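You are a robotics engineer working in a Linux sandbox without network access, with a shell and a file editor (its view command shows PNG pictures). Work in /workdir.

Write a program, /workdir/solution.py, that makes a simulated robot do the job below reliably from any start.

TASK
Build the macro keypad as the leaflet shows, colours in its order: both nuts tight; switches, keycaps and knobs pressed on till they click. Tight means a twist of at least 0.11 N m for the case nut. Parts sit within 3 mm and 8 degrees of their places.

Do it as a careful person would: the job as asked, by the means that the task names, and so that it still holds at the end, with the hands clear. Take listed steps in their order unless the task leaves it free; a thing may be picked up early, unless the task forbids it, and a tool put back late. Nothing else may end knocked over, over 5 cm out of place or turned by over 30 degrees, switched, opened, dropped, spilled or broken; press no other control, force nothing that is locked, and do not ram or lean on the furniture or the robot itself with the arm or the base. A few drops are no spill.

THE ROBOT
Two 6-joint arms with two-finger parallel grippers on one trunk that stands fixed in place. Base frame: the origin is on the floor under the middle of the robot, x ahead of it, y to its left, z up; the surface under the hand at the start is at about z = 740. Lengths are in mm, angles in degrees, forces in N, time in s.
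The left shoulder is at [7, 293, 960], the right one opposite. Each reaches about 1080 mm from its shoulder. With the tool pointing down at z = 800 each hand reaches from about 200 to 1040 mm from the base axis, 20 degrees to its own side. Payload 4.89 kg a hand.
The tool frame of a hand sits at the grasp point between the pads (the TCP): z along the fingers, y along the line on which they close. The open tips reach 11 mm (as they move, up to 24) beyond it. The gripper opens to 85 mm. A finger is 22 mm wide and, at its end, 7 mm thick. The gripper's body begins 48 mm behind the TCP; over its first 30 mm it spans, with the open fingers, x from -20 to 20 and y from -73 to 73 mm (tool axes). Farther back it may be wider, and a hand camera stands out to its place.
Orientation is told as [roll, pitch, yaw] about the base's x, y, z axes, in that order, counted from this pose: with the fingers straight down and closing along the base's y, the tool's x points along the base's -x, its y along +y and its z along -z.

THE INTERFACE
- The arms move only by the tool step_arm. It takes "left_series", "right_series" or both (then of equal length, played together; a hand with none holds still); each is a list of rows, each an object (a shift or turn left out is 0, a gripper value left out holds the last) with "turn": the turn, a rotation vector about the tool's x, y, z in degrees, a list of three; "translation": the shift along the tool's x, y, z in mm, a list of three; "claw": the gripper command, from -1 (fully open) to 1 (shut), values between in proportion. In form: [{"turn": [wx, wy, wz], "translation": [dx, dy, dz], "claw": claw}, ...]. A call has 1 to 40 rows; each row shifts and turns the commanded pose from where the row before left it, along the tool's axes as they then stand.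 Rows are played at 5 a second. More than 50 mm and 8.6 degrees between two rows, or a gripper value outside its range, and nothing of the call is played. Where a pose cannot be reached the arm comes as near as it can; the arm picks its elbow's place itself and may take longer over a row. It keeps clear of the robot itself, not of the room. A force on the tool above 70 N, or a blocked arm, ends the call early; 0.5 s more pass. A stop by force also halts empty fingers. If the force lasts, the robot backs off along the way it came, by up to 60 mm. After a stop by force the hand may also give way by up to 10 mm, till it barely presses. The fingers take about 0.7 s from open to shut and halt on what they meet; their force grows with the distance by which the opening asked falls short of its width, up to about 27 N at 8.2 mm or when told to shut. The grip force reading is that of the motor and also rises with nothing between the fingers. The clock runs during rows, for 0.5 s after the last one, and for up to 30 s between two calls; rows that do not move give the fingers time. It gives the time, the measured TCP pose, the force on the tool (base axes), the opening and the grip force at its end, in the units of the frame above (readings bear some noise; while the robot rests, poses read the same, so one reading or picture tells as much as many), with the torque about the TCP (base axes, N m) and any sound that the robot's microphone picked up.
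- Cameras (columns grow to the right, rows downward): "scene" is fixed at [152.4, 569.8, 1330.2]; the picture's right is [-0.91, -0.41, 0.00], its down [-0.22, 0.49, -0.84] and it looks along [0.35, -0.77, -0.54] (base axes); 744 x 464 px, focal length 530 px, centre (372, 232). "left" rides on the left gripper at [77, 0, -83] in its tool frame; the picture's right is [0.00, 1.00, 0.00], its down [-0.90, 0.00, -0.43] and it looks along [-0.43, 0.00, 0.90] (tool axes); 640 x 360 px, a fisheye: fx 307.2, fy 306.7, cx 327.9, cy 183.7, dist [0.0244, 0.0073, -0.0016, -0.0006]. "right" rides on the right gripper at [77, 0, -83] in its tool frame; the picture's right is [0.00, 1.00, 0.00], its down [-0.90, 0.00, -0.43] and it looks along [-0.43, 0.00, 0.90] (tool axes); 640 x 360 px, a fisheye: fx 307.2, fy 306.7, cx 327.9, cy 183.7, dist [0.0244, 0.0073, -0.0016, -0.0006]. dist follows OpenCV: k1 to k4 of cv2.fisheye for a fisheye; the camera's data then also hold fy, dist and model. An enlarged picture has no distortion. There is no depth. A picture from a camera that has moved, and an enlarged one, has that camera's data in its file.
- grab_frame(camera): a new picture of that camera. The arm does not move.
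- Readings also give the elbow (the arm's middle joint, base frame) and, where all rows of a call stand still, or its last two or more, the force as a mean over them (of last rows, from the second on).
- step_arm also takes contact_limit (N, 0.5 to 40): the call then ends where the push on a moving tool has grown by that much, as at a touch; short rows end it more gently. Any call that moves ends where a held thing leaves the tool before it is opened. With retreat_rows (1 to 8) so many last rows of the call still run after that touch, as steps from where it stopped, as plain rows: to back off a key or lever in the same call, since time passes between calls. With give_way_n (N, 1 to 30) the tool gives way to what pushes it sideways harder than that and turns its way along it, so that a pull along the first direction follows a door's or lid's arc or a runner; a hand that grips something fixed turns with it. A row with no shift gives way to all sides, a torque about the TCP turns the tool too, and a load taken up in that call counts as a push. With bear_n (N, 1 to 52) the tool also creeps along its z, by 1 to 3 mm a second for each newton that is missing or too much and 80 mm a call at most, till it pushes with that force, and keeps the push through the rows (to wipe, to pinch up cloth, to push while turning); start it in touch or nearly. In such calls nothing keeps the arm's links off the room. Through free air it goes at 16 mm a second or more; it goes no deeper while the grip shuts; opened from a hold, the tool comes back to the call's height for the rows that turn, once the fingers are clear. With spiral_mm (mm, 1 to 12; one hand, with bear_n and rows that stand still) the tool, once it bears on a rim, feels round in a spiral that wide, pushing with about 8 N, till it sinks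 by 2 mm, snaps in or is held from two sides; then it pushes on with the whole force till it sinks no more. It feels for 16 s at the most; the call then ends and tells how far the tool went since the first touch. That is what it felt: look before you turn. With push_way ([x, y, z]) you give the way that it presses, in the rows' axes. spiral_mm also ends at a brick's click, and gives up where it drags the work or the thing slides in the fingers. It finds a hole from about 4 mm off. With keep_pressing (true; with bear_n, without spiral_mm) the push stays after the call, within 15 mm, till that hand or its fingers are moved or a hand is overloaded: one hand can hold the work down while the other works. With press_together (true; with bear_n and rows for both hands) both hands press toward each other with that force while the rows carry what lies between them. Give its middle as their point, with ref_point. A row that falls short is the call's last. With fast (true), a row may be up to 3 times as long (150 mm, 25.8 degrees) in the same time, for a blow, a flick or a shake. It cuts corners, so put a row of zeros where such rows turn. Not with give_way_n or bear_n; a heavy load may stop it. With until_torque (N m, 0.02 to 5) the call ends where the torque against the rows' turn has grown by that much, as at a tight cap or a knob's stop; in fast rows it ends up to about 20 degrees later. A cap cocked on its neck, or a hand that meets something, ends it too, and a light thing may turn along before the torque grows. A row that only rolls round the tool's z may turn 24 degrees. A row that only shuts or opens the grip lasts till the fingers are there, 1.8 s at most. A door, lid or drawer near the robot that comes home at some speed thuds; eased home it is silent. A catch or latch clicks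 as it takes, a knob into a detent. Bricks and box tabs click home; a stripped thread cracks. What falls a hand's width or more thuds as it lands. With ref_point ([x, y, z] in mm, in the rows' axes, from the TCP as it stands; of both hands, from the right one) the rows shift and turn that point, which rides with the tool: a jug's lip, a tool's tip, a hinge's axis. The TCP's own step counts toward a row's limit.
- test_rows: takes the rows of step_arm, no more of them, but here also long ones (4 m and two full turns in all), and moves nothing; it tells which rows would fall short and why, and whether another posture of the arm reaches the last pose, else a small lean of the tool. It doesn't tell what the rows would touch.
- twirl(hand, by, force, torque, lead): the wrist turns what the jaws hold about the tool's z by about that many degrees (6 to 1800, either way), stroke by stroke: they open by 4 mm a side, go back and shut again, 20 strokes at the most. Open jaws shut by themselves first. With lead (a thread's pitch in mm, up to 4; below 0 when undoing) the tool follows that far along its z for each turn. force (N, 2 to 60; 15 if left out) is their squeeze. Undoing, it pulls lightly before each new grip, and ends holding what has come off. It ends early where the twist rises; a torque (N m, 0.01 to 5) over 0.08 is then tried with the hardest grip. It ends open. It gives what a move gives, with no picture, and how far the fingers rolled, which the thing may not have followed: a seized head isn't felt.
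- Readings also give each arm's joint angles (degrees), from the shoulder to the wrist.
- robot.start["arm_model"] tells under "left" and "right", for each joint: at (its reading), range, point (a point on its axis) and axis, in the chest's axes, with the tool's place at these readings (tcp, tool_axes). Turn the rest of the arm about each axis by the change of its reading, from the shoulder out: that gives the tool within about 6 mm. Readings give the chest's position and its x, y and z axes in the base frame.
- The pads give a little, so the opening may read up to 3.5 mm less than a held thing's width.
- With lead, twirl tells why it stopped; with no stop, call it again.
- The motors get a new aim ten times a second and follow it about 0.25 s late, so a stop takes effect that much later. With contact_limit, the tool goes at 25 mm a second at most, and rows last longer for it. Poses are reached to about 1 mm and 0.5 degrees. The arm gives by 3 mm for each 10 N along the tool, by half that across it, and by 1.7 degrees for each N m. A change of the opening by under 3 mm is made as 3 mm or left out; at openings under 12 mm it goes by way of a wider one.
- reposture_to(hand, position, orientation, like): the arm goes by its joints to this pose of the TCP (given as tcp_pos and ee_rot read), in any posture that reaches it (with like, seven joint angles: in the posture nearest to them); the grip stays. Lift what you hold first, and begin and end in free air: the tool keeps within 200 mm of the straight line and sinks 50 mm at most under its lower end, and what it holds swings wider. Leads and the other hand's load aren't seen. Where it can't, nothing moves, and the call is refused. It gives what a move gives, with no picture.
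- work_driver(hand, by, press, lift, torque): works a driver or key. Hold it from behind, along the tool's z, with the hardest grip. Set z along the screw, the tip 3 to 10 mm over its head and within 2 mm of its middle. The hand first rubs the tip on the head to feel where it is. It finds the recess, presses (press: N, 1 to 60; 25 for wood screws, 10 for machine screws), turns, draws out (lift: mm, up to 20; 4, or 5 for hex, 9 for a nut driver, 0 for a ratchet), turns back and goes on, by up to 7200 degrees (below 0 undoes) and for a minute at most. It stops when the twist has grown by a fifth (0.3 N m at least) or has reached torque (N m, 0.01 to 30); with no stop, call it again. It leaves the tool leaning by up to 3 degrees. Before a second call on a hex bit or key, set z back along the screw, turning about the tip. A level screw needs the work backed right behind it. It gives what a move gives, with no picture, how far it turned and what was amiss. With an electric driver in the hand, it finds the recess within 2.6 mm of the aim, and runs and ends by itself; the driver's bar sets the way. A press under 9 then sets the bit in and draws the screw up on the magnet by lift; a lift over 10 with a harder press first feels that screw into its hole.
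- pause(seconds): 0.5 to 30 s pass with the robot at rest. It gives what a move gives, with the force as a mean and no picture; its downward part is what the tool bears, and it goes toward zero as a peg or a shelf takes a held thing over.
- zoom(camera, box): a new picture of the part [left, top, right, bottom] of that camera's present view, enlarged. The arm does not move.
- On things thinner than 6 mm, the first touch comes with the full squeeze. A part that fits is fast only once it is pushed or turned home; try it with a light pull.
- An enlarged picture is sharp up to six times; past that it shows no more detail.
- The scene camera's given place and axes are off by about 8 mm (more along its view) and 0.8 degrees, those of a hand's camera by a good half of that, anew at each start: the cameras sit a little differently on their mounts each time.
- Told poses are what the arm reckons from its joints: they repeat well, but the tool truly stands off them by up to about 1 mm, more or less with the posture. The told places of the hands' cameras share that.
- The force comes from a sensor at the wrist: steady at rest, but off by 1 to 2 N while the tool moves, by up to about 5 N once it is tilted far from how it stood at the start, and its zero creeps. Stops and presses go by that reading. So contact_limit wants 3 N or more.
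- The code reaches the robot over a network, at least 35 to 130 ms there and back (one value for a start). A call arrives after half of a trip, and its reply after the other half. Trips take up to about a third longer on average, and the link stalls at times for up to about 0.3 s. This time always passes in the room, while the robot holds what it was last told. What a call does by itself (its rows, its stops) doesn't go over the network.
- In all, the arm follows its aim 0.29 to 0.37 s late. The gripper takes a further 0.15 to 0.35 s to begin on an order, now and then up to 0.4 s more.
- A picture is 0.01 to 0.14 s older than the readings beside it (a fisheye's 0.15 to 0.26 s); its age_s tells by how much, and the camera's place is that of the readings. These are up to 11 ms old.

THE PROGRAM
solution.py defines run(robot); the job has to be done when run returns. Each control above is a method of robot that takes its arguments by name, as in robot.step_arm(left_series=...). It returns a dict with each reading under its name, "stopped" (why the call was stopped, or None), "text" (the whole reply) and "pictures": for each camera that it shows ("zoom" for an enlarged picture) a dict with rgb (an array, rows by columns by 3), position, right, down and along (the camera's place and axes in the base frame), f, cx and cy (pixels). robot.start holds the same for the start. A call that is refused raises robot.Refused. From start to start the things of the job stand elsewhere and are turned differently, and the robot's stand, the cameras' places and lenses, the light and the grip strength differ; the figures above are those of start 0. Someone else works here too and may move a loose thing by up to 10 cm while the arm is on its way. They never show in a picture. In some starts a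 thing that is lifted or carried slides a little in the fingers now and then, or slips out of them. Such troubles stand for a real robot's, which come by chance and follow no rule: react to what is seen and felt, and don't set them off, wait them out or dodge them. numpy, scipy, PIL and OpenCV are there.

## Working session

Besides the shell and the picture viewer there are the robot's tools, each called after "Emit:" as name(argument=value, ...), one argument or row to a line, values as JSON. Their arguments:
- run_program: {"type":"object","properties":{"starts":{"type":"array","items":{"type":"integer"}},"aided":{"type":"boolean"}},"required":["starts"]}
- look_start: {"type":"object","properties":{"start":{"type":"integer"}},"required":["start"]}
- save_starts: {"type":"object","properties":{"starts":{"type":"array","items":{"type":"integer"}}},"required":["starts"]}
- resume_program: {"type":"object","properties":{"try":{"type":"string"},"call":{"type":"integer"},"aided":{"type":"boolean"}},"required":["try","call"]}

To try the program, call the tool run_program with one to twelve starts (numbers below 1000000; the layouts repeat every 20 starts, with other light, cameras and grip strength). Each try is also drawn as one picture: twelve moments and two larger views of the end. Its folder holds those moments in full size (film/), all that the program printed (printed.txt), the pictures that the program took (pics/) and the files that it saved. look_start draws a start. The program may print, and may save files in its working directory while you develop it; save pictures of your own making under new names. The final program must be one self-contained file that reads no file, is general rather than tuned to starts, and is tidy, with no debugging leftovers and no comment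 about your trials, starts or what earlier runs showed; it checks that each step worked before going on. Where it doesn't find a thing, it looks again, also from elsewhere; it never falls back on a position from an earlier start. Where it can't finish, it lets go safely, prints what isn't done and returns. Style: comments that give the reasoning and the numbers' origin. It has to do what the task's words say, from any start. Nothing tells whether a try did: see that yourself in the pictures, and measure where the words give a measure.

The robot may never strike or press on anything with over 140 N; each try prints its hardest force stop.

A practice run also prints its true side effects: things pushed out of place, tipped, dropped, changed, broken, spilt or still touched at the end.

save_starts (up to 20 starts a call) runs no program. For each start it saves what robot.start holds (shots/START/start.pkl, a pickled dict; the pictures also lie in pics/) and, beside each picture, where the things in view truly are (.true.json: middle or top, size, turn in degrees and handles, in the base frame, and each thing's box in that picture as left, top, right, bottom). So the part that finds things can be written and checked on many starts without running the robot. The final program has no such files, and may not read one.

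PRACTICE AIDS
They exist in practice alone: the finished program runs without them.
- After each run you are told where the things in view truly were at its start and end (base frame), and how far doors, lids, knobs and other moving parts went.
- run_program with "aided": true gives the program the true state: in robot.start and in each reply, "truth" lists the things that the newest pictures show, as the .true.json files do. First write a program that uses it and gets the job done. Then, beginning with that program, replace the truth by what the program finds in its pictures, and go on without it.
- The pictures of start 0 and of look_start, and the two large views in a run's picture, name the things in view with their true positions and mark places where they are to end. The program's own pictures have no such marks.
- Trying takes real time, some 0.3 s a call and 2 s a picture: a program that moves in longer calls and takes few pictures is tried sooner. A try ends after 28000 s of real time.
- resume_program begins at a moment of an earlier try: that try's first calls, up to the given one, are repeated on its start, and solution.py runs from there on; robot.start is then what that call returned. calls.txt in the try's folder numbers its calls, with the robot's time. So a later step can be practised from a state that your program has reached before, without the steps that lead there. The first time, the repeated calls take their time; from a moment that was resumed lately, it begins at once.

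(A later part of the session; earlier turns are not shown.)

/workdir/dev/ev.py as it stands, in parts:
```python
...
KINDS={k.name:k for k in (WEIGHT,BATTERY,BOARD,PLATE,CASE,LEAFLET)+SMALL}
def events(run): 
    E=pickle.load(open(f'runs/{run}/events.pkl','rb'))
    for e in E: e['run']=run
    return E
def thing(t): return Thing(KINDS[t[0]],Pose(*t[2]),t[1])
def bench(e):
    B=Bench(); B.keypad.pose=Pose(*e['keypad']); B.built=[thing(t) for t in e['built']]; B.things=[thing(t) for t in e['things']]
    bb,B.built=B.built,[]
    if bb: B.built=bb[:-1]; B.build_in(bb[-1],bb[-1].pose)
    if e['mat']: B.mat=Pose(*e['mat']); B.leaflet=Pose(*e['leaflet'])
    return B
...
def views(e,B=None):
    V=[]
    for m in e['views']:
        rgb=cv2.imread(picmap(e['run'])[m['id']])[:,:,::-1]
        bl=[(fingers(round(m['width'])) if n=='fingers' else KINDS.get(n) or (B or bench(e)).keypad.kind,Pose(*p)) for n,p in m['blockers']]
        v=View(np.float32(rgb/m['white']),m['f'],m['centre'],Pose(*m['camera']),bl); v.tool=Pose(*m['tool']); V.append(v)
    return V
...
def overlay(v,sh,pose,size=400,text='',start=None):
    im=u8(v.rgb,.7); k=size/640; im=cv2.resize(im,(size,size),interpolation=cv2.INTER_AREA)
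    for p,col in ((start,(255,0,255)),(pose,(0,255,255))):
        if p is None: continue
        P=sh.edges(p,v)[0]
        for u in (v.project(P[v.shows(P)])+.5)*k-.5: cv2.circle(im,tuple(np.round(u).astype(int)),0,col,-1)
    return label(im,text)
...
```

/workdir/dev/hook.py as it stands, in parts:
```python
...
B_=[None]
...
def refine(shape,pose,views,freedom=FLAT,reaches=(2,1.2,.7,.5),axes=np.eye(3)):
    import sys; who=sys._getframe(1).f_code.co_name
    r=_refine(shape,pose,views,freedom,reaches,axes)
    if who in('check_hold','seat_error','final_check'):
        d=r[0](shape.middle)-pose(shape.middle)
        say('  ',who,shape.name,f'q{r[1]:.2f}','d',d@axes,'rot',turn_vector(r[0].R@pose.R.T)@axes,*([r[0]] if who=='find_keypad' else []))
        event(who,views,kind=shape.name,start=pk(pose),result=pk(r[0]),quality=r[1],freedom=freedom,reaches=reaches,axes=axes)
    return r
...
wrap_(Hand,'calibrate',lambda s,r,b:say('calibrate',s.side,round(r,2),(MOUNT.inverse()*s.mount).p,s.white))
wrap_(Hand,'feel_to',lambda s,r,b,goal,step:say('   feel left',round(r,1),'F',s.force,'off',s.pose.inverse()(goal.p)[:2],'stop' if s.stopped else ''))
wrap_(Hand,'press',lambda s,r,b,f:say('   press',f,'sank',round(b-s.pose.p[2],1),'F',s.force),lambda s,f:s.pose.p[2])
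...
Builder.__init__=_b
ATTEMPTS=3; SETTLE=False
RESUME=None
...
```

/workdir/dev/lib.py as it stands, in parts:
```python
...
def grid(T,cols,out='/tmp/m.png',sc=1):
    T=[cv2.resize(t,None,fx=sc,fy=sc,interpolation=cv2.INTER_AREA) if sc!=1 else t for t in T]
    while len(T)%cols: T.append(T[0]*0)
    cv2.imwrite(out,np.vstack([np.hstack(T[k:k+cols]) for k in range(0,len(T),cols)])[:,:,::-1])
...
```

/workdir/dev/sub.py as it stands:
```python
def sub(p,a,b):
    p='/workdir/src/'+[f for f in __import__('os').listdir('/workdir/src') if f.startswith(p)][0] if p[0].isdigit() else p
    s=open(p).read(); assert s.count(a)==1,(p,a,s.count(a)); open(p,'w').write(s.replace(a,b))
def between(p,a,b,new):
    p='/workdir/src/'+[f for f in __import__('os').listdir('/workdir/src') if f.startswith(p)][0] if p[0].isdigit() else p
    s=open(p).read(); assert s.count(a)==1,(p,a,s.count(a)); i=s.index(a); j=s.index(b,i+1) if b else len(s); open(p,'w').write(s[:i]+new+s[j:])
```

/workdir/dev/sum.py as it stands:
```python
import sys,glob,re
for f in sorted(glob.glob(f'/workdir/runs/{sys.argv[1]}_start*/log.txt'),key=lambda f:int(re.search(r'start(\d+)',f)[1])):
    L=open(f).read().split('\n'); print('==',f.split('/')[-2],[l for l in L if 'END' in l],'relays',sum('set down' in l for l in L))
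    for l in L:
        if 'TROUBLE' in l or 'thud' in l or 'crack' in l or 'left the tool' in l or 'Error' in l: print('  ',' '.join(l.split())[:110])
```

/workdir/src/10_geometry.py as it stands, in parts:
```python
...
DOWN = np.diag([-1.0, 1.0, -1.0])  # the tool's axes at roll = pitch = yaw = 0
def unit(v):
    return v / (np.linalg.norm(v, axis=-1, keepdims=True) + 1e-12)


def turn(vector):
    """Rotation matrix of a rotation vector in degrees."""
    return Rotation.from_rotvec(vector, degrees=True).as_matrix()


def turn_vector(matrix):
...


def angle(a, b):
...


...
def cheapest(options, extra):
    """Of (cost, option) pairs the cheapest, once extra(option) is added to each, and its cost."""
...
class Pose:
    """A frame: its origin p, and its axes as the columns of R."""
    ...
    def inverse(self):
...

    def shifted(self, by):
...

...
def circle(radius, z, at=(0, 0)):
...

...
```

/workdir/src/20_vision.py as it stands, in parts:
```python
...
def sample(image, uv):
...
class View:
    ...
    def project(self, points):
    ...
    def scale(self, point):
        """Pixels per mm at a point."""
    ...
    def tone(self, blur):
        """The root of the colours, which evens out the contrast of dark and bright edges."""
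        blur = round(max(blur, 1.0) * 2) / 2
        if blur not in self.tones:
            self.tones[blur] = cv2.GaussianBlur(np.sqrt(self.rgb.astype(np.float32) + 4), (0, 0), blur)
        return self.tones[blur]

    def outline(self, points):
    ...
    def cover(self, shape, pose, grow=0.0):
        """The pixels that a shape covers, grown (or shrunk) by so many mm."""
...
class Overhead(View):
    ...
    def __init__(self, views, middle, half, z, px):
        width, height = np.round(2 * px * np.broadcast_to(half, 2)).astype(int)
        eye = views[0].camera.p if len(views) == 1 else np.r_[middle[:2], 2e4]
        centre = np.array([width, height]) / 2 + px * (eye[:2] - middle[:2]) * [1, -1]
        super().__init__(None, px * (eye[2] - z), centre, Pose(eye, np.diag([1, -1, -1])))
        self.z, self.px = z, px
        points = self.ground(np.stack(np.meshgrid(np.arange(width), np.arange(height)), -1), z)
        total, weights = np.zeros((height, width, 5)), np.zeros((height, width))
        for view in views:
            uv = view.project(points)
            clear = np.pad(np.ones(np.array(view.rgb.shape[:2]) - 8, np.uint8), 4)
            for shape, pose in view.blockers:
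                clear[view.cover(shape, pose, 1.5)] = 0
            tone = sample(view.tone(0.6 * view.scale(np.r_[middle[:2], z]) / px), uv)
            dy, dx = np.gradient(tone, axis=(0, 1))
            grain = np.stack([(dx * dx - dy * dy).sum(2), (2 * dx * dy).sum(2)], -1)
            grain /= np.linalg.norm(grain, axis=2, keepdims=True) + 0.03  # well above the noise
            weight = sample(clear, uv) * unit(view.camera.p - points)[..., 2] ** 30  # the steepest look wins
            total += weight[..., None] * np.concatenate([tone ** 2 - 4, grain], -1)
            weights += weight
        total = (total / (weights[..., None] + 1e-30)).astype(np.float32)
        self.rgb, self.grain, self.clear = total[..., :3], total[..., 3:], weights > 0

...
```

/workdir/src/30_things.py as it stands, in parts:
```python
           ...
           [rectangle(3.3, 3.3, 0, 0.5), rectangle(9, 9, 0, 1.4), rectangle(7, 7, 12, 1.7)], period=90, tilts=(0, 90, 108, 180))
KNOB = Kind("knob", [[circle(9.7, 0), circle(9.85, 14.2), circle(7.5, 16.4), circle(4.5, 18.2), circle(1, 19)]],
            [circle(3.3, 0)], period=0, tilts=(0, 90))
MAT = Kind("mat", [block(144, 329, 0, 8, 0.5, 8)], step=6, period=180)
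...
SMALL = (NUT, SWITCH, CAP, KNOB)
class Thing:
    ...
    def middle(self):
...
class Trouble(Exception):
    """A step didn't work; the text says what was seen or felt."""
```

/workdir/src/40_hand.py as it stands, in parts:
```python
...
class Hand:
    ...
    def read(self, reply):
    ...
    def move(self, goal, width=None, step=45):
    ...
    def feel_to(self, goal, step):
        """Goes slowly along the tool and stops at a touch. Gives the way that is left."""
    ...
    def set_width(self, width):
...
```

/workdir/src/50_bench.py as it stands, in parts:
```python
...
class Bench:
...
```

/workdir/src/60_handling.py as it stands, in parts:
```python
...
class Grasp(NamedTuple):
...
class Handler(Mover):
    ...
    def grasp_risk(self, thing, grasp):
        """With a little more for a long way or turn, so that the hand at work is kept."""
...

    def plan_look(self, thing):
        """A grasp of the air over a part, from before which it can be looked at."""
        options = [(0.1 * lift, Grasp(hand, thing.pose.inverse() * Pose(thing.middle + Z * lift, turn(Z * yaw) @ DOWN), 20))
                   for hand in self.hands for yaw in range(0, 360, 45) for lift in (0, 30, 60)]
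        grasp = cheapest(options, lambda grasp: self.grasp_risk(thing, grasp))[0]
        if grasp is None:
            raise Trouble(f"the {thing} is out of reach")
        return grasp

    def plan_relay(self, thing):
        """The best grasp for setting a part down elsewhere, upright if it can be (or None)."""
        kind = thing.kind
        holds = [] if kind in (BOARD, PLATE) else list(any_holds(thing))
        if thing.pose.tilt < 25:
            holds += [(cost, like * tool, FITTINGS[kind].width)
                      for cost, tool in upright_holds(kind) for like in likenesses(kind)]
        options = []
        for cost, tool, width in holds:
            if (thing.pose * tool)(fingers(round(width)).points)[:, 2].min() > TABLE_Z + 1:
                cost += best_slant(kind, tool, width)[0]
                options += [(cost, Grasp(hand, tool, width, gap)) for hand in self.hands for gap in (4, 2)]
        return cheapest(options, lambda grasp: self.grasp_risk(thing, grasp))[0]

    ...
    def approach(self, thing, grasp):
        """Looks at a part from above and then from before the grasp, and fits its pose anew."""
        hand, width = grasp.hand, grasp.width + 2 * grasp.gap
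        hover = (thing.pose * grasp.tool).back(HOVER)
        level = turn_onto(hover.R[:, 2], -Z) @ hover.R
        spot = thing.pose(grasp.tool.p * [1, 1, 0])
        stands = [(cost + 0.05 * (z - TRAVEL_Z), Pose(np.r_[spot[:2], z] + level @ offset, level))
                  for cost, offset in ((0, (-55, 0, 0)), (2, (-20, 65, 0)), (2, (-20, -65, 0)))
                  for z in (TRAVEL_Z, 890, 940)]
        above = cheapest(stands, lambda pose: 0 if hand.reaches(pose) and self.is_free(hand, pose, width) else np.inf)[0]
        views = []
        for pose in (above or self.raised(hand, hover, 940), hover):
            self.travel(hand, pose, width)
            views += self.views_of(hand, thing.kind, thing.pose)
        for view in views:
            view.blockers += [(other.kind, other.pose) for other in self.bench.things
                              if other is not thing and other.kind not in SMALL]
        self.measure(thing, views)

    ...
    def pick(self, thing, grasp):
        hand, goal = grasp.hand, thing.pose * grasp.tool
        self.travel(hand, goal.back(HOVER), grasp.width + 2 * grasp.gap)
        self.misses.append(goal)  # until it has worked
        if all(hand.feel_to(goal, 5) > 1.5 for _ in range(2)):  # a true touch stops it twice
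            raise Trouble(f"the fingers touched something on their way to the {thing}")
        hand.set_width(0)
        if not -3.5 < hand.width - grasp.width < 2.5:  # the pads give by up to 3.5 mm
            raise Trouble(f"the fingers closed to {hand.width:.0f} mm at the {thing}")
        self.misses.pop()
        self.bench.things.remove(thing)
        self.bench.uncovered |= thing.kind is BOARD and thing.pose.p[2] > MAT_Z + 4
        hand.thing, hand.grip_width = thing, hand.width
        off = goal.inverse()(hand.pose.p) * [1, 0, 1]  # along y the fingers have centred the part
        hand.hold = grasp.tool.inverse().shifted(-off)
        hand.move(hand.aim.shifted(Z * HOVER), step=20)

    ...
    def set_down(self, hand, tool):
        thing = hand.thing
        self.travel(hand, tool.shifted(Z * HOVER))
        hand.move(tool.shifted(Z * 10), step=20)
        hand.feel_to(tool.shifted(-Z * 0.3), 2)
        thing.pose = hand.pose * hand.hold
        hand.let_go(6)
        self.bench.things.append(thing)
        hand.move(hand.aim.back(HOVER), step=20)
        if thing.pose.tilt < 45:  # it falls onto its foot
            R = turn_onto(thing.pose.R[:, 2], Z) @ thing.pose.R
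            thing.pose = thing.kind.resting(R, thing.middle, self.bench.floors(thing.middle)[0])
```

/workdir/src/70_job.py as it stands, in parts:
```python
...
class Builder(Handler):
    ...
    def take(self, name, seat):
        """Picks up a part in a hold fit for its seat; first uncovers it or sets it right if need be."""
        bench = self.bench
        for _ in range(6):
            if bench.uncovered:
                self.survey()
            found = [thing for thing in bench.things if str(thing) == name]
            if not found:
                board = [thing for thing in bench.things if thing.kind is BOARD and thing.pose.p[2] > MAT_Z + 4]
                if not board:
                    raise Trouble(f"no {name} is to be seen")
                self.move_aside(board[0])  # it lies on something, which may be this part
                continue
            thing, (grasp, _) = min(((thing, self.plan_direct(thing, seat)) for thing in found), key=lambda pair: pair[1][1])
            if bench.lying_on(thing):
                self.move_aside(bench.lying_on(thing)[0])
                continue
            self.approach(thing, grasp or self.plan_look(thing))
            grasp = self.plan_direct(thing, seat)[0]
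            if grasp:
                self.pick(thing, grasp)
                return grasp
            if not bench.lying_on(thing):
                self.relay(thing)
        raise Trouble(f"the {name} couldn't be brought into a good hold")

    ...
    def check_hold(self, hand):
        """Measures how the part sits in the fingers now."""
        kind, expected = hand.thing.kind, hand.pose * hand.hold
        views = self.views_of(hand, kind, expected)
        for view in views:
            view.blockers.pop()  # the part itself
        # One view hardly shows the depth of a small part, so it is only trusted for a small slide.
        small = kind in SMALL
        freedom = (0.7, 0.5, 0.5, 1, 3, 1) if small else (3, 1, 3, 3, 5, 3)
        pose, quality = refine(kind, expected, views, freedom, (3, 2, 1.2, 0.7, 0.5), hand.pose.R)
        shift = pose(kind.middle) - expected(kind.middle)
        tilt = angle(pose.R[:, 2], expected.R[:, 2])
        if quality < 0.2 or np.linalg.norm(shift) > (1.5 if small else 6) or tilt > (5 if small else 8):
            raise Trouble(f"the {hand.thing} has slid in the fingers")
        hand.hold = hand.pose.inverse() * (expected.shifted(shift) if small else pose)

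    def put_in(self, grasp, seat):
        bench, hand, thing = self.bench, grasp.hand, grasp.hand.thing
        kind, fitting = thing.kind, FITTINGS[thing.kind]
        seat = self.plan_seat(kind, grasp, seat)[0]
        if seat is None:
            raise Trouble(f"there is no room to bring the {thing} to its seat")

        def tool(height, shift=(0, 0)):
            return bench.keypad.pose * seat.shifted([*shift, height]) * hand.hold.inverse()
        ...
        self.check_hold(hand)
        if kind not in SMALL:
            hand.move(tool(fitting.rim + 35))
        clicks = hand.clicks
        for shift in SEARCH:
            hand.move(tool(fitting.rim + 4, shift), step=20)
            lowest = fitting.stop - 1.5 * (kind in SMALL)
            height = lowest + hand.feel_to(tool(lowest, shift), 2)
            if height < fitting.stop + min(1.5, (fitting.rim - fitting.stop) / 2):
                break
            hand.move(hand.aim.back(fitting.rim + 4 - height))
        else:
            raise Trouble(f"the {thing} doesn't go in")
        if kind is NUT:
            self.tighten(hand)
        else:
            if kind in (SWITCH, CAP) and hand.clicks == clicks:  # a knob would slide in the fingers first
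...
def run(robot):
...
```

```bash
cd /workdir; export OMP_NUM_THREADS=1 OPENBLAS_NUM_THREADS=1; dmesg 2>/dev/null | grep -i -E "oom|killed" | tail -3 | cut -c1-200; cat > /tmp/t4.py <<'E'
exec(open('/workdir/dev/ev.py').read())
import resource,cProfile,pstats
e=events('025_start16')[0]; V=views(e); B=Bench()
print(resource.getrusage(0).ru_maxrss/1e3)
cProfile.run("B.read(V,e['middle'])",'/tmp/prof'); print(resource.getrusage(0).ru_maxrss/1e3,[str(t) for t in B.things])
pstats.Stats('/tmp/prof').sort_stats('tottime').print_stats(8)
E
python /tmp/t4.py 2>&1 | cut -c1-200 | grep -v '^$'
```

```text
158.4
674.924 ['board', 'plate', 'knob', 'nut', 'knob', 'blue cap', 'orange cap', 'green cap', 'red cap', 'switch', 'nut', 'switch', 'white cap', 'switch', 'switch', 'switch', 'yellow cap', 'switch']
Fri Dec 25 13:24:10 2026    /tmp/prof
         8946254 function calls (8923711 primitive calls) in 32.812 seconds
   Ordered by: internal time
   List reduced from 302 to 8 due to restriction <8>
   ncalls  tottime  percall  cumtime  percall filename:lineno(function)
     6093    9.104    0.001    9.104    0.001 {matchTemplate}
   369687    4.468    0.000    4.468    0.000 {method 'reduce' of 'numpy.ufunc' objects}
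    14285    2.667    0.000    6.954    0.000 src/10_geometry.py:155(hides)
      138    2.244    0.016    8.775    0.064 src/20_vision.py:71(__init__)
    43317    1.705    0.000    1.705    0.000 src/20_vision.py:19(project)
     6093    0.867    0.000    0.867    0.000 {warpAffine}
```

```bash
cd /workdir; p(){ awk -v a=$2 -v b=$3 '{c=substr($2,2)+0} c>=a&&c<=b' runs/025_start$1/log.txt | sed 's/  */ /g' | cut -c1-120; echo; }; p 0 334 339; p 2 122 127; p 2 150 153;  p 13 266 330; p 18 86 91; p 18 112 116; p 18 486 522 | head -12
```

```text
 936 c336 fit cap [ 455. -269.6 740.2] y57.6 t0.0 s1.78 d [-1.89 -1.43 -0. ] 1.6s
 936 c336 pick yellow cap right [ 450. -266.3 766.1] y-32.4 t0.0 w 18.0 gap 2 risk 8.3
 947 c338 feel left 5.7 F [-0.1 -0.2 0.6] off [ 1.18 -0.47] stop
 949 c339 feel left 5.7 F [ 0.6 -0.3 -0.2] off [ 1.13 -0.54] stop
 949 c339 TROUBLE the fingers touched something on their way to the yellow cap

 191 c122 fit plate [729.4 -97.2 748.2] y-0.1 t0.0 q0.58 d [-0.47 -0.84 -0. ]
 191 c122 pick plate left [729.4 -97.2 772.3] y-90.1 t0.0 w 44 gap 4 risk 3.3
 198 c124 feel left -0.1 F [-0.2 -0.1 0.4] off [ 0.6 -0.25] 
 202 c126 picked w 43.9
 203 c127 ! step_arm stopped in row 4 (left hand): the held thing left the tool; the commanded pose is now the measured 
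 203 c127 TROUBLE the plate left the fingers

 252 c153 fit plate [691.2 -98.1 753.5] y0.3 t13.0 q0.53 d [-2.2 -1.63 5.34]
 252 c153 pick plate right [696.6 -98.1 777.1] y90.3 t13.0 w 44 gap 4 risk 3.4

 754 c267 fit switch [336.4 188.2 740.2] y18.5 t0.0 s1.70 d [-0.18 -0.41 -0. ] 2.6s
 754 c267 pick switch left [337.2 185.8 774.5] y-71.5 t0.0 w 14 gap 4 risk 4.0
 761 c269 feel left 0.5 F [-0.7 -0.2 -0.2] off [-0.47 -0.24] 
 763 c271 ! step_arm stopped in row 3 (left hand): the held thing left the tool; the commanded pose is now the measured 
 763 c271 TROUBLE the switch left the fingers
 781 c291 survey [557.4 2.5 748.2] y-0.4 t0.0 {'kno': 2, 'red': 1, 'blu': 1, 'ora': 1, 'yel': 1, 'gre': 1, 'whi': 1, 'sw
 781 c291 TAKE switch
 806 c296 fit switch [580. 326.4 748.2] y76.9 t0.0 s1.64 d [-0.13 0.1 0. ] 3.5s
 806 c296 pick switch left [582.4 325.9 782.5] y-13.1 t0.0 w 14 gap 4 risk 3.8
 813 c298 feel left 0.4 F [-0.5 -0.3 0.4] off [-0.48 -0.14] 
 815 c299 TROUBLE the fingers closed to 4 mm at the switch
 820 c302 ! step_arm None heard: thud 
 831 c319 survey [557.7 2.8 748.2] y-0.2 t0.0 {'kno': 2, 'blu': 1, 'yel': 1, 'gre': 1, 'ora': 1, 'red': 1, 'whi': 1, 'sw
 831 c319 TAKE switch
 856 c324 fit switch [338.4 188.8 740.2] y20.8 t0.0 s1.62 d [ 0.12 0.22 -0. ] 2.3s
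 856 c324 pick switch left [340.7 189.7 774.5] y20.8 t0.0 w 14 gap 4 risk 3.9
 863 c326 feel left -0.4 F [-0.3 0.1 0.3] off [-0.44 0.77] 
 866 c328 picked w 14.1
 870 c330 keypad q0.67 d [-0.8 -0.25] [556.9 2.5 748.2] y-0.3 t0.0

 160 c87 fit weight [862.2 90.3 748.2] y54.9 t0.0 q0.73 d [-1.35 -0.48 -0. ]
 160 c87 pick weight left [862.2 90.3 771.2] y54.9 t0.0 w 56 gap 4 risk 3.3
 165 c89 feel left 0.3 F [ 0. -0.1 -0.4] off [-0.08 0.34] 
 169 c91 ! step_arm stopped in row 5 (left hand): the held thing left the tool; the commanded pose is now the measured o
 169 c91 TROUBLE the weight left the fingers

 225 c116 fit weight [862.4 90.3 748.2] y54.8 t0.0 q0.72 d [-1.06 -0.1 -0. ]
 225 c116 pick weight left [862.4 90.3 771.2] y54.8 t0.0 w 56 gap 4 risk 3.3

 1228 c488 feel left 12.6 F [0. 0.4 1. ] off [ 0.15 -0.33] stop
 1233 c491 feel left 12.5 F [0.1 0.3 1.1] off [-0.33 0.5 ] stop
 1238 c494 feel left 12.7 F [-0.3 0.6 1.2] off [0.33 0.7 ] stop
 1242 c497 feel left 11.6 F [0.1 0.3 0.4] off [-0.78 0.34] stop
 1248 c500 feel left 3.5 F [-0.1 0.2 1.4] off [-0.12 0.05] stop
 1252 c503 feel left 11.9 F [-1.2 0.1 0.5] off [-0.52 -0.23] stop
 1257 c506 feel left 12.6 F [-0.2 0. 0.7] off [ 0.28 -0.07] stop
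 1261 c509 feel left 12.6 F [0.1 0.6 0.8] off [-0.43 0.21] stop
 1266 c512 feel left 12.7 F [0. 0.5 1.1] off [-0.02 -0.12] stop
 1271 c515 feel left 11.1 F [-0.1 -0.9 -0.6] off [-0.41 0.98] stop
 1276 c518 feel left 3.5 F [-0.5 0.6 1.6] off [0.32 0.28] stop
 1281 c521 feel left 11.9 F [-0.7 0.6 0.8] off [ 0.12 -0.93] stop
```

```bash
cd /workdir; cat > dev/stat.py <<'E'
import sys,glob,re,collections,numpy as np
np.set_printoptions(suppress=True,precision=1,linewidth=200)
ST=dict(weight=7.6,battery=7.6,board=.3,plate=2.4,nut=4.5,switch=.1,cap=.6,knob=-.5)
R=collections.defaultdict(list); num=r'-?\d+\.?\d*(?:e-?\d+)?'
for f in sorted(sum([glob.glob(f'/workdir/runs/{r}_start*/log.txt') for r in sys.argv[1:]],[])):
    cur=None
    for l in open(f):
        if 'check_hold' in l:
            w=l.split(); v=[float(x) for x in re.findall(num,l.split(' q')[1])]; cur=dict(id=f.split('/')[-2].replace('start','')+w[1],q=v[0],d=v[1:4],r=v[4:7],h=[],p=[],se=[]); k=w[3]; R[k].append(cur)
        elif 'TAKE' in l or 'pick ' in l: cur=None
        elif cur and 'feel left' in l and not cur['se']: cur['h'].append(round(float(l.split()[4])+ST[k],1))
        elif cur and 'press' in l: cur['p'].append((int(l.split()[3]),float(l.split()[5])))
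        elif cur and 'seat_error' in l: v=[float(x) for x in re.findall(num,l.split(' q')[1])]; cur['se'].append(v[:4])
for k,L in R.items():
    H=np.array([c['h'][-1] for c in L if c['h']]); D=np.array([c['d']+c['r'] for c in L]); S=np.array([c['se'][-1] for c in L if c['se']])
    print(k,len(L),'h',np.percentile(H,[0,50,100]),'d',D.mean(0),'sd',D.std(0),'seat q%.2f'%S[:,0].min(),'dz',np.percentile(S[:,3],[0,50,100]))
    for c in L:
        if len(c['h'])!=1 or (np.abs(D.mean(0)-(c['d']+c['r']))>[.8,.8,.8,3,3,3]).any() or len(c['p'])>1 or (k!='knob' and len(c['se'])>1): print('    ',c['id'],c['q'],np.array(c['d']+c['r']),c['h'][:6],c['p'],len(c['se']))
E
python dev/stat.py 025; grep -h "press" runs/025_start*/log.txt | awk '{print $4,int($6)}' | sort | uniq -c | paste -s; grep -c "No click" runs/025_*/printed.txt | paste -s;  awk '{c=substr($2,2)+0} c>=478&&c<=486' runs/025_start18/log.txt | cut -c1-120;  grep -A4 "TAKE red" runs/025_start5/log.txt | cut -c1-120
```

```text
weight 7 h [7.  7.7 8.1] d [-0.6  0.   0.7 -0.2 -1.1 -0.1] sd [0.3 0.1 0.5 0.4 1.  0.2] seat q0.87 dz [-1.4 -0.6 -0.3]
     025_7c84 0.87 [-0.2 -0.1 -0.2 -1.1 -3.4  0.1] [7.4] [] 1
battery 7 h [7.4 7.8 8. ] d [ 0.1 -0.  -0.2  0.  -0.4 -0. ] sd [0.3 0.  0.3 0.2 0.4 0.1] seat q0.76 dz [-0.5 -0.   0.5]
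board 7 h [-0.1  0.4  1.3] d [-0.1 -0.1  0.3  0.1  0.7  0.1] sd [0.4 0.2 0.3 0.1 0.7 0.1] seat q0.71 dz [-0.8 -0.1  1.5]
     025_12c100 0.7 [-0.9 -0.2  0.6  0.1  1.9  0.2] [1.3] [] 1
     025_2c86 0.63 [ 0.3  0.3  0.2 -0.  -0.1  0.2] [4.7, 1.2] [] 1
plate 7 h [2.1 2.5 3. ] d [ 0.1  0.  -0.  -0.3 -0.2 -0.1] sd [0.3 0.1 0.2 0.2 0.2 0.1] seat q0.61 dz [-1.4 -0.9  0.3]
     025_12c142 0.8 [ 0.6  0.  -0.5 -0.6 -0.1 -0. ] [17.6, 2.7] [] 1
nut 12 h [5.  5.9 6.7] d [ 0.  -0.   0.  -0.   0.3 -0. ] sd [0.2 0.  0.2 0.1 0.2 0. ] seat q0.67 dz [-1.5 -0.3  0.4]
     025_5c162 0.85 [ 0.2  0.   0.1 -0.1  0.2  0. ] [7.8, 8.0, 7.9, 8.0, 6.7] [] 1
switch 30 h [1.  1.5 2.2] d [-0.2 -0.  -0.1  0.1 -0.7 -0.1] sd [0.2 0.  0.1 0.2 0.3 0.1] seat q0.79 dz [0.1 0.4 0.9]
     025_0c217 0.79 [-0.1 -0.  -0.1  0.3 -1.1 -0.2] [5.9, 1.6] [(22, 1.3)] 1
     025_13c391 0.84 [-0.2 -0.  -0.  -0.2 -0.4  0.1] [5.2, 7.4, 2.2] [(22, 2.3)] 1
cap 30 h [1.1 1.4 2.1] d [ 0.1  0.   0.1  0.   0.8 -0. ] sd [0.2 0.  0.1 0.1 0.2 0.1] seat q0.68 dz [-0.6 -0.1  0.4]
knob 11 h [0.6 0.7 1.7] d [-0.1  0.   0.2 -0.1 -0.9 -0. ] sd [0.3 0.1 0.1 0.1 0.5 0. ] seat q0.69 dz [-1.8 -1.3 -0.5]
     025_13c518 0.76 [-0.3  0.1  0.  -0.1 -2.   0. ] [9.3, 10.2, 8.7, 9.0, 1.0] [(22, 1.2)] 2
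     025_18c483 0.62 [ 0.7  0.1  0.5 -0.1 -0.6  0. ] [12.3, 12.1, 12.0, 12.2, 11.1, 3.0] [] 0
     025_5c484 0.8 [-0.1 -0.   0.2 -0.3 -0.9 -0. ] [8.8, 9.1, 9.1, 8.7, 0.9] [(22, 1.3)] 2
      3 22 0	     65 22 1	      2 22 2
runs/025_start0/printed.txt:0	runs/025_start12/printed.txt:0	runs/025_start13/printed.txt:0	runs/025_start16/printed.txt:0	runs/025_start18/printed.txt:0	runs/025_start2/printed.txt:0	runs/025_start5/printed.txt:0	runs/025_start7/printed.txt:0
  1212 c478    feel left -0.2 F [-0.2  0.2  0.5] off [-0.15 -0.1 ] 
  1215 c480    picked w 19.2
  1220 c482    keypad q0.59 d [-0.08  0.1 ] [709.1 -98.6 748.2] y-0.4 t0.0
  1220 c483    check_hold knob q0.62 d [0.69 0.09 0.54] rot [-0.06 -0.6   0.02]
  1224 c485    feel left 12.8 F [-0.1  0.1  1.1] off [0.16 0.91] stop
   900 c318 TAKE red cap
   912 c324    fit cap [ 597.3 -229.1  748.2] y78.8 t0.0 s1.73 d [-0.44 -0.18 -0.  ] 1.2s
   912 c324   pick red cap right [ 597.3 -229.1  774.1] y-11.2 t0.0 w 18 gap 4 risk 3.1
   918 c326    feel left 0.3 F [0.6 0.  0.6] off [-0.8  -0.19] 
   920 c327 TROUBLE the fingers closed to 0 mm at the red cap
--
   940 c347 TAKE red cap
   965 c352    fit cap [ 675.1 -193.3  748.2] y72.8 t0.0 s1.64 d [-1.63 -0.2   0.  ] 1.4s
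   965 c352   pick red cap right [ 675.1 -193.3  774.1] y-17.2 t0.0 w 18 gap 4 risk 3.1
   971 c354    feel left -0.3 F [0.4 0.7 0.3] off [0.31 0.26] 
   975 c356    picked w 17.6
```

```bash
cd /workdir; export OMP_NUM_THREADS=1 OPENBLAS_NUM_THREADS=1; cat > /tmp/t5.py <<'E'
exec(open('/workdir/dev/ev.py').read())
T=[]; R={}
for s in (0,2,5,13,18):
  for e in events(f'025_start{s}'):
    if e['tag']!='check_hold' or KINDS[e['kind']] not in SMALL: continue
    k=KINDS[e['kind']]; V=views(e); p0=Pose(*e['start']); A=e['axes']
    p,q=refine(k,p0,V,(4,.5,4,1,10,1),(4,3,2,1.2,.7,.5),A)
    p2,q2=refine(k,p0,V,(4,.5,4,.1,.1,1),(4,3,2,1.2,.7,.5),A)
    d=np.r_[(p(k.middle)-p0(k.middle))@A,turn_vector(p.R@p0.R.T)@A][[0,2,4]]; d2=((p2(k.middle)-p0(k.middle))@A)[[0,2]]
    R.setdefault(k.name,[]).append(np.r_[d,d2,q])
    if k is KNOB: print(s,e['views'][0]['id'],round(e['quality'],2),d,round(q,2),d2,round(q2,2))
    if k is KNOB and (s,e['views'][0]['id']) in((18,483),(13,518),(5,484)) : T+=[cv2.resize(overlay(V[0],k,p,640,'',p0)[140:500,140:500],None,fx=1.4,fy=1.4)]
for k,r in R.items(): print(k,np.median(r,0),np.std(r,0))
grid(T,3)
E
python /tmp/t5.py
```

```text
0 452 0.85 [-0.78  1.01 -0.21] 0.87 [-0.8   1.02] 0.87
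0 475 0.8 [-0.31  0.5  -1.12] 0.81 [-0.51  0.69] 0.81
2 437 0.82 [-0.75  0.46  2.  ] 0.82 [-0.43  0.19] 0.82
2 486 0.84 [-0.64  0.87  2.38] 0.88 [-0.28  0.62] 0.85
5 461 0.83 [-0.31  0.75 -0.12] 0.85 [-0.31  0.75] 0.84
5 484 0.8 [-0.    0.37 -3.48] 0.82 [-0.55  0.78] 0.83
13 518 0.76 [-0.21  0.1  -5.42] 0.8 [-1.27  1.03] 0.81
13 553 0.77 [  1.83  -2.08 -11.48] 0.75 [-0.99  0.61] 0.79
18 460 0.82 [-1.03  0.95  4.66] 0.85 [-0.69  0.9 ] 0.86
18 483 0.62 [-1.14  3.37  0.88] 0.86 [-1.04  3.32] 0.87
18 560 0.79 [ 0.88 -0.39 -8.61] 0.77 [-0.62  0.73] 0.81
nut [-0.08  0.41  0.37 -0.04  0.28  0.85] [0.25 0.45 0.3  0.21 0.45 0.01]
switch [-0.15 -0.14 -0.92 -0.09 -0.1   0.85] [0.22 0.33 0.4  0.2  0.29 0.02]
cap [ 0.    0.19  0.97 -0.    0.18  0.86] [0.29 0.24 0.26 0.31 0.31 0.02]
knob [-0.31  0.5  -0.21 -0.62  0.75  0.82] [0.84 1.22 4.7  0.3  0.78 0.04]
```

View /tmp/m.png

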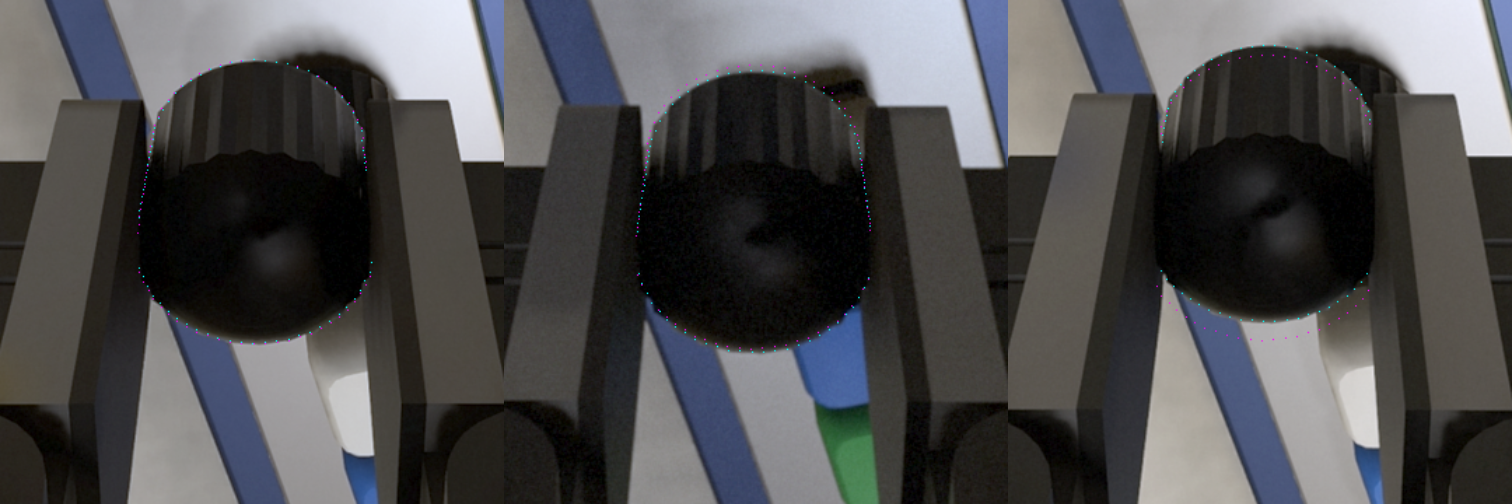

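```bash
cd /workdir; export OMP_NUM_THREADS=1 OPENBLAS_NUM_THREADS=1
cat > /tmp/e.py <<'E'
exec(open('/workdir/dev/sub.py').read())
# memory
sub('20','''        if blur not in self.tones:
            self.tones[blur] = cv2.GaussianBlur(np.sqrt(self.rgb.astype(np.float32) + 4), (0, 0), blur)
        return self.tones[blur]
''','''        tone = self.tones.pop(blur, None)
        if tone is None:
            tone = cv2.GaussianBlur(np.sqrt(self.rgb.astype(np.float32) + 4), (0, 0), blur)
        self.tones = dict(list(self.tones.items())[-1:] + [(blur, tone)])  # each takes 5 MB, so two are kept
        return tone
''')
between('20','        total, weights = np.zeros(','        self.rgb, self.grain','''        total, weights = np.zeros((height, width, 5), np.float32), np.zeros((height, width), np.float32)
        for view in views:
            clear = np.pad(np.ones(np.array(view.rgb.shape[:2]) - 8, np.uint8), 4)
            for shape, pose in view.blockers:
                clear[view.cover(shape, pose, 1.5)] = 0
            uv = view.project(points)
            clear = sample(clear, uv)
            left, top, columns, rows = cv2.boundingRect(clear)
            if min(columns, rows) < 2:
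                continue
            part = np.s_[top:top + rows, left:left + columns]
            tone = sample(view.tone(0.6 * view.scale(np.r_[middle[:2], z]) / px), uv[part])
            dy, dx = np.gradient(tone, axis=(0, 1))
            grain = np.stack([(dx * dx - dy * dy).sum(2), (2 * dx * dy).sum(2)], -1)
            grain /= np.linalg.norm(grain, axis=2, keepdims=True) + 0.03  # well above the noise
            weight = clear[part] * unit(view.camera.p - points[part])[..., 2] ** 30  # the steepest look wins
            total[part] += weight[..., None] * np.concatenate([tone ** 2 - 4, grain], -1)
            weights[part] += weight
        total /= weights[..., None] + 1e-30
''')
# knob model
sub('30','''[[circle(9.7, 0), circle(9.85, 14.2), circle(7.5, 16.4), circle(4.5, 18.2), circle(1, 19)]],
            [circle(3.3, 0)]''','''[[circle(9.7, 0), circle(9.75, 14), circle(7.5, 16.3), circle(4.5, 18.1), circle(1, 18.9)]],
            [circle(3.3, 0), circle(9.75, 14)]''')
# reach
between('60','    def plan_look(','    def plan_relay','''    def plan_look(self, thing):
        """A grasp of the air over a part, from before which it can be looked at."""
        options = []
        for hand, lean, yaw, lift in itertools.product(self.hands, (0, 25, 45), range(0, 360, 45), (0, 30, 60)):
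            outward = turn(unit(np.cross(thing.middle - hand.base, Z)) * lean)  # a leaning tool reaches farther
            tool = Pose(thing.middle + Z * lift, outward @ turn(Z * yaw) @ DOWN)
            options.append((0.1 * lift + 0.3 * lean, Grasp(hand, thing.pose.inverse() * tool, 20)))
        grasp = cheapest(options, lambda grasp: self.grasp_risk(thing, grasp))[0]
        if grasp is None:
            raise Trouble(f"the {thing} is out of reach")
        return grasp

''')
between('60','        stands = [(cost','        above = cheapest','''        stands = [(cost + 2 * (R is not level) + 0.05 * (z - TRAVEL_Z), Pose(spot, R) * Pose((x, y, spot[2] - z)))
                  for cost, x, y in ((0, -55, 0), (2, -20, 65), (2, -20, -65))
                  for z in (TRAVEL_Z, 890, 940) for R in (level, hover.R)]
''')
sub('70','self.approach(thing, grasp or self.plan_look(thing))','self.approach(thing, grasp or self.plan_relay(thing) or self.plan_look(thing))')
# failed grasp
sub('60','''            raise Trouble(f"the fingers closed to {hand.width:.0f} mm at the {thing}")
''','''            trouble = Trouble(f"the fingers closed to {hand.width:.0f} mm at the {thing}")
            hand.set_width(max(hand.width + 6, grasp.width + 2 * grasp.gap))  # lest they lift what they caught
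            raise trouble
''')
sub('60','''        hand.move(tool.shifted(Z * 10), step=20)
        hand.feel_to(tool.shifted(-Z * 0.3), 2)
''','''        if hand.feel_to(tool.shifted(Z * 8), 5) > 2 and hand.feel_to(tool.shifted(Z * 8), 5) > 2:
            self.bench.things.append(Thing(thing.kind, tool * hand.hold))  # to be kept clear of till the next survey
            raise Trouble(f"something is in the place chosen for the {thing}")
        hand.feel_to(tool.shifted(-Z * 0.3), 2)
''')
between('70','        # One view hardly shows','    def put_in','''        # The fingers fix the part along y. A small part's tilt is only good to 2 degrees in one view.
        small = kind in SMALL
        freedom = (2, 0.5, 2, 1, 3, 1) if small else (3, 1, 3, 3, 5, 3)
        pose, quality = refine(kind, expected, views, freedom, (4, 3, 2, 1.2, 0.7, 0.5), hand.pose.R)
        shift = pose(kind.middle) - expected(kind.middle)
        tilt = angle(pose.R[:, 2], expected.R[:, 2])
        hand.hold = hand.pose.inverse() * (expected.shifted(shift) if small and tilt < 4 else pose)
        if quality < 0.4 or np.linalg.norm(shift) > (4.5 if small else 8) or tilt > (5 if small else 8):
            raise Trouble(f"the {hand.thing} has slid in the fingers")

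''')
sub('70','min(1.5, (fitting.rim - fitting.stop) / 2)','min(2.4, (fitting.rim - fitting.stop) / 2)')
sub('/workdir/dev/hook.py',"ATTEMPTS=3; ","")
sub('/workdir/dev/hook.py',"'stop' if s.stopped else ''))","'stop' if s.stopped else '',*(['at',(B_[0].bench.keypad.pose.inverse()*s.pose*s.hold).p,s.side[0],round((s.pose*Pose(R=DOWN)).yaw)] if s.thing else [])))")
E
python /tmp/e.py; python /tmp/t4.py 2>&1 | cut -c1-200 | grep -v '^$' | sed -n '2p;4p'; sed -i 's/(4,.5,4,1,10,1)/(2,.5,2,1,3,1)/; s/^grid.*//' /tmp/t5.py; python /tmp/t5.py
```

```text
425.0 ['board', 'plate', 'knob', 'nut', 'knob', 'blue cap', 'orange cap', 'green cap', 'red cap', 'switch', 'nut', 'switch', 'white cap', 'switch', 'switch', 'switch', 'yellow cap', 'switch']
         8947543 function calls (8925072 primitive calls) in 25.792 seconds
0 452 0.85 [-0.19  0.07 -0.71] 0.85 [-0.23  0.1 ] 0.83
0 475 0.8 [ 0.07 -0.19 -0.76] 0.8 [ 0.15 -0.31] 0.78
2 437 0.82 [ 0.05 -0.57 -1.17] 0.85 [ 0.05 -0.63] 0.81
2 486 0.84 [ 0.29 -0.28 -0.72] 0.84 [ 0.36 -0.39] 0.82
5 461 0.83 [ 0.28 -0.11 -0.94] 0.83 [ 0.28 -0.14] 0.8
5 484 0.8 [ 0.07 -0.14 -0.93] 0.83 [ 0.15 -0.24] 0.8
13 518 0.76 [-0.7   0.1  -0.28] 0.81 [-0.69  0.09] 0.81
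13 553 0.77 [-0.51 -0.18 -0.58] 0.81 [-0.44 -0.26] 0.79
18 460 0.82 [-0.15  0.07 -0.32] 0.82 [-0.16  0.08] 0.81
18 483 0.62 [-0.14  2.06 -0.85] 0.82 [-0.33  2.31] 0.8
18 560 0.79 [-0.06 -0.11 -0.45] 0.83 [-0.03 -0.16] 0.82
nut [-0.06  0.28  0.3  -0.04  0.28  0.85] [0.18 0.39 0.25 0.21 0.45 0.01]
switch [-0.15 -0.1  -0.72 -0.09 -0.1   0.85] [0.18 0.22 0.29 0.2  0.29 0.02]
cap [ 0.01  0.14  0.77 -0.    0.18  0.86] [0.27 0.2  0.2  0.31 0.31 0.02]
knob [-0.06 -0.11 -0.72 -0.03 -0.16  0.83] [0.29 0.66 0.26 0.31 0.75 0.02]
```

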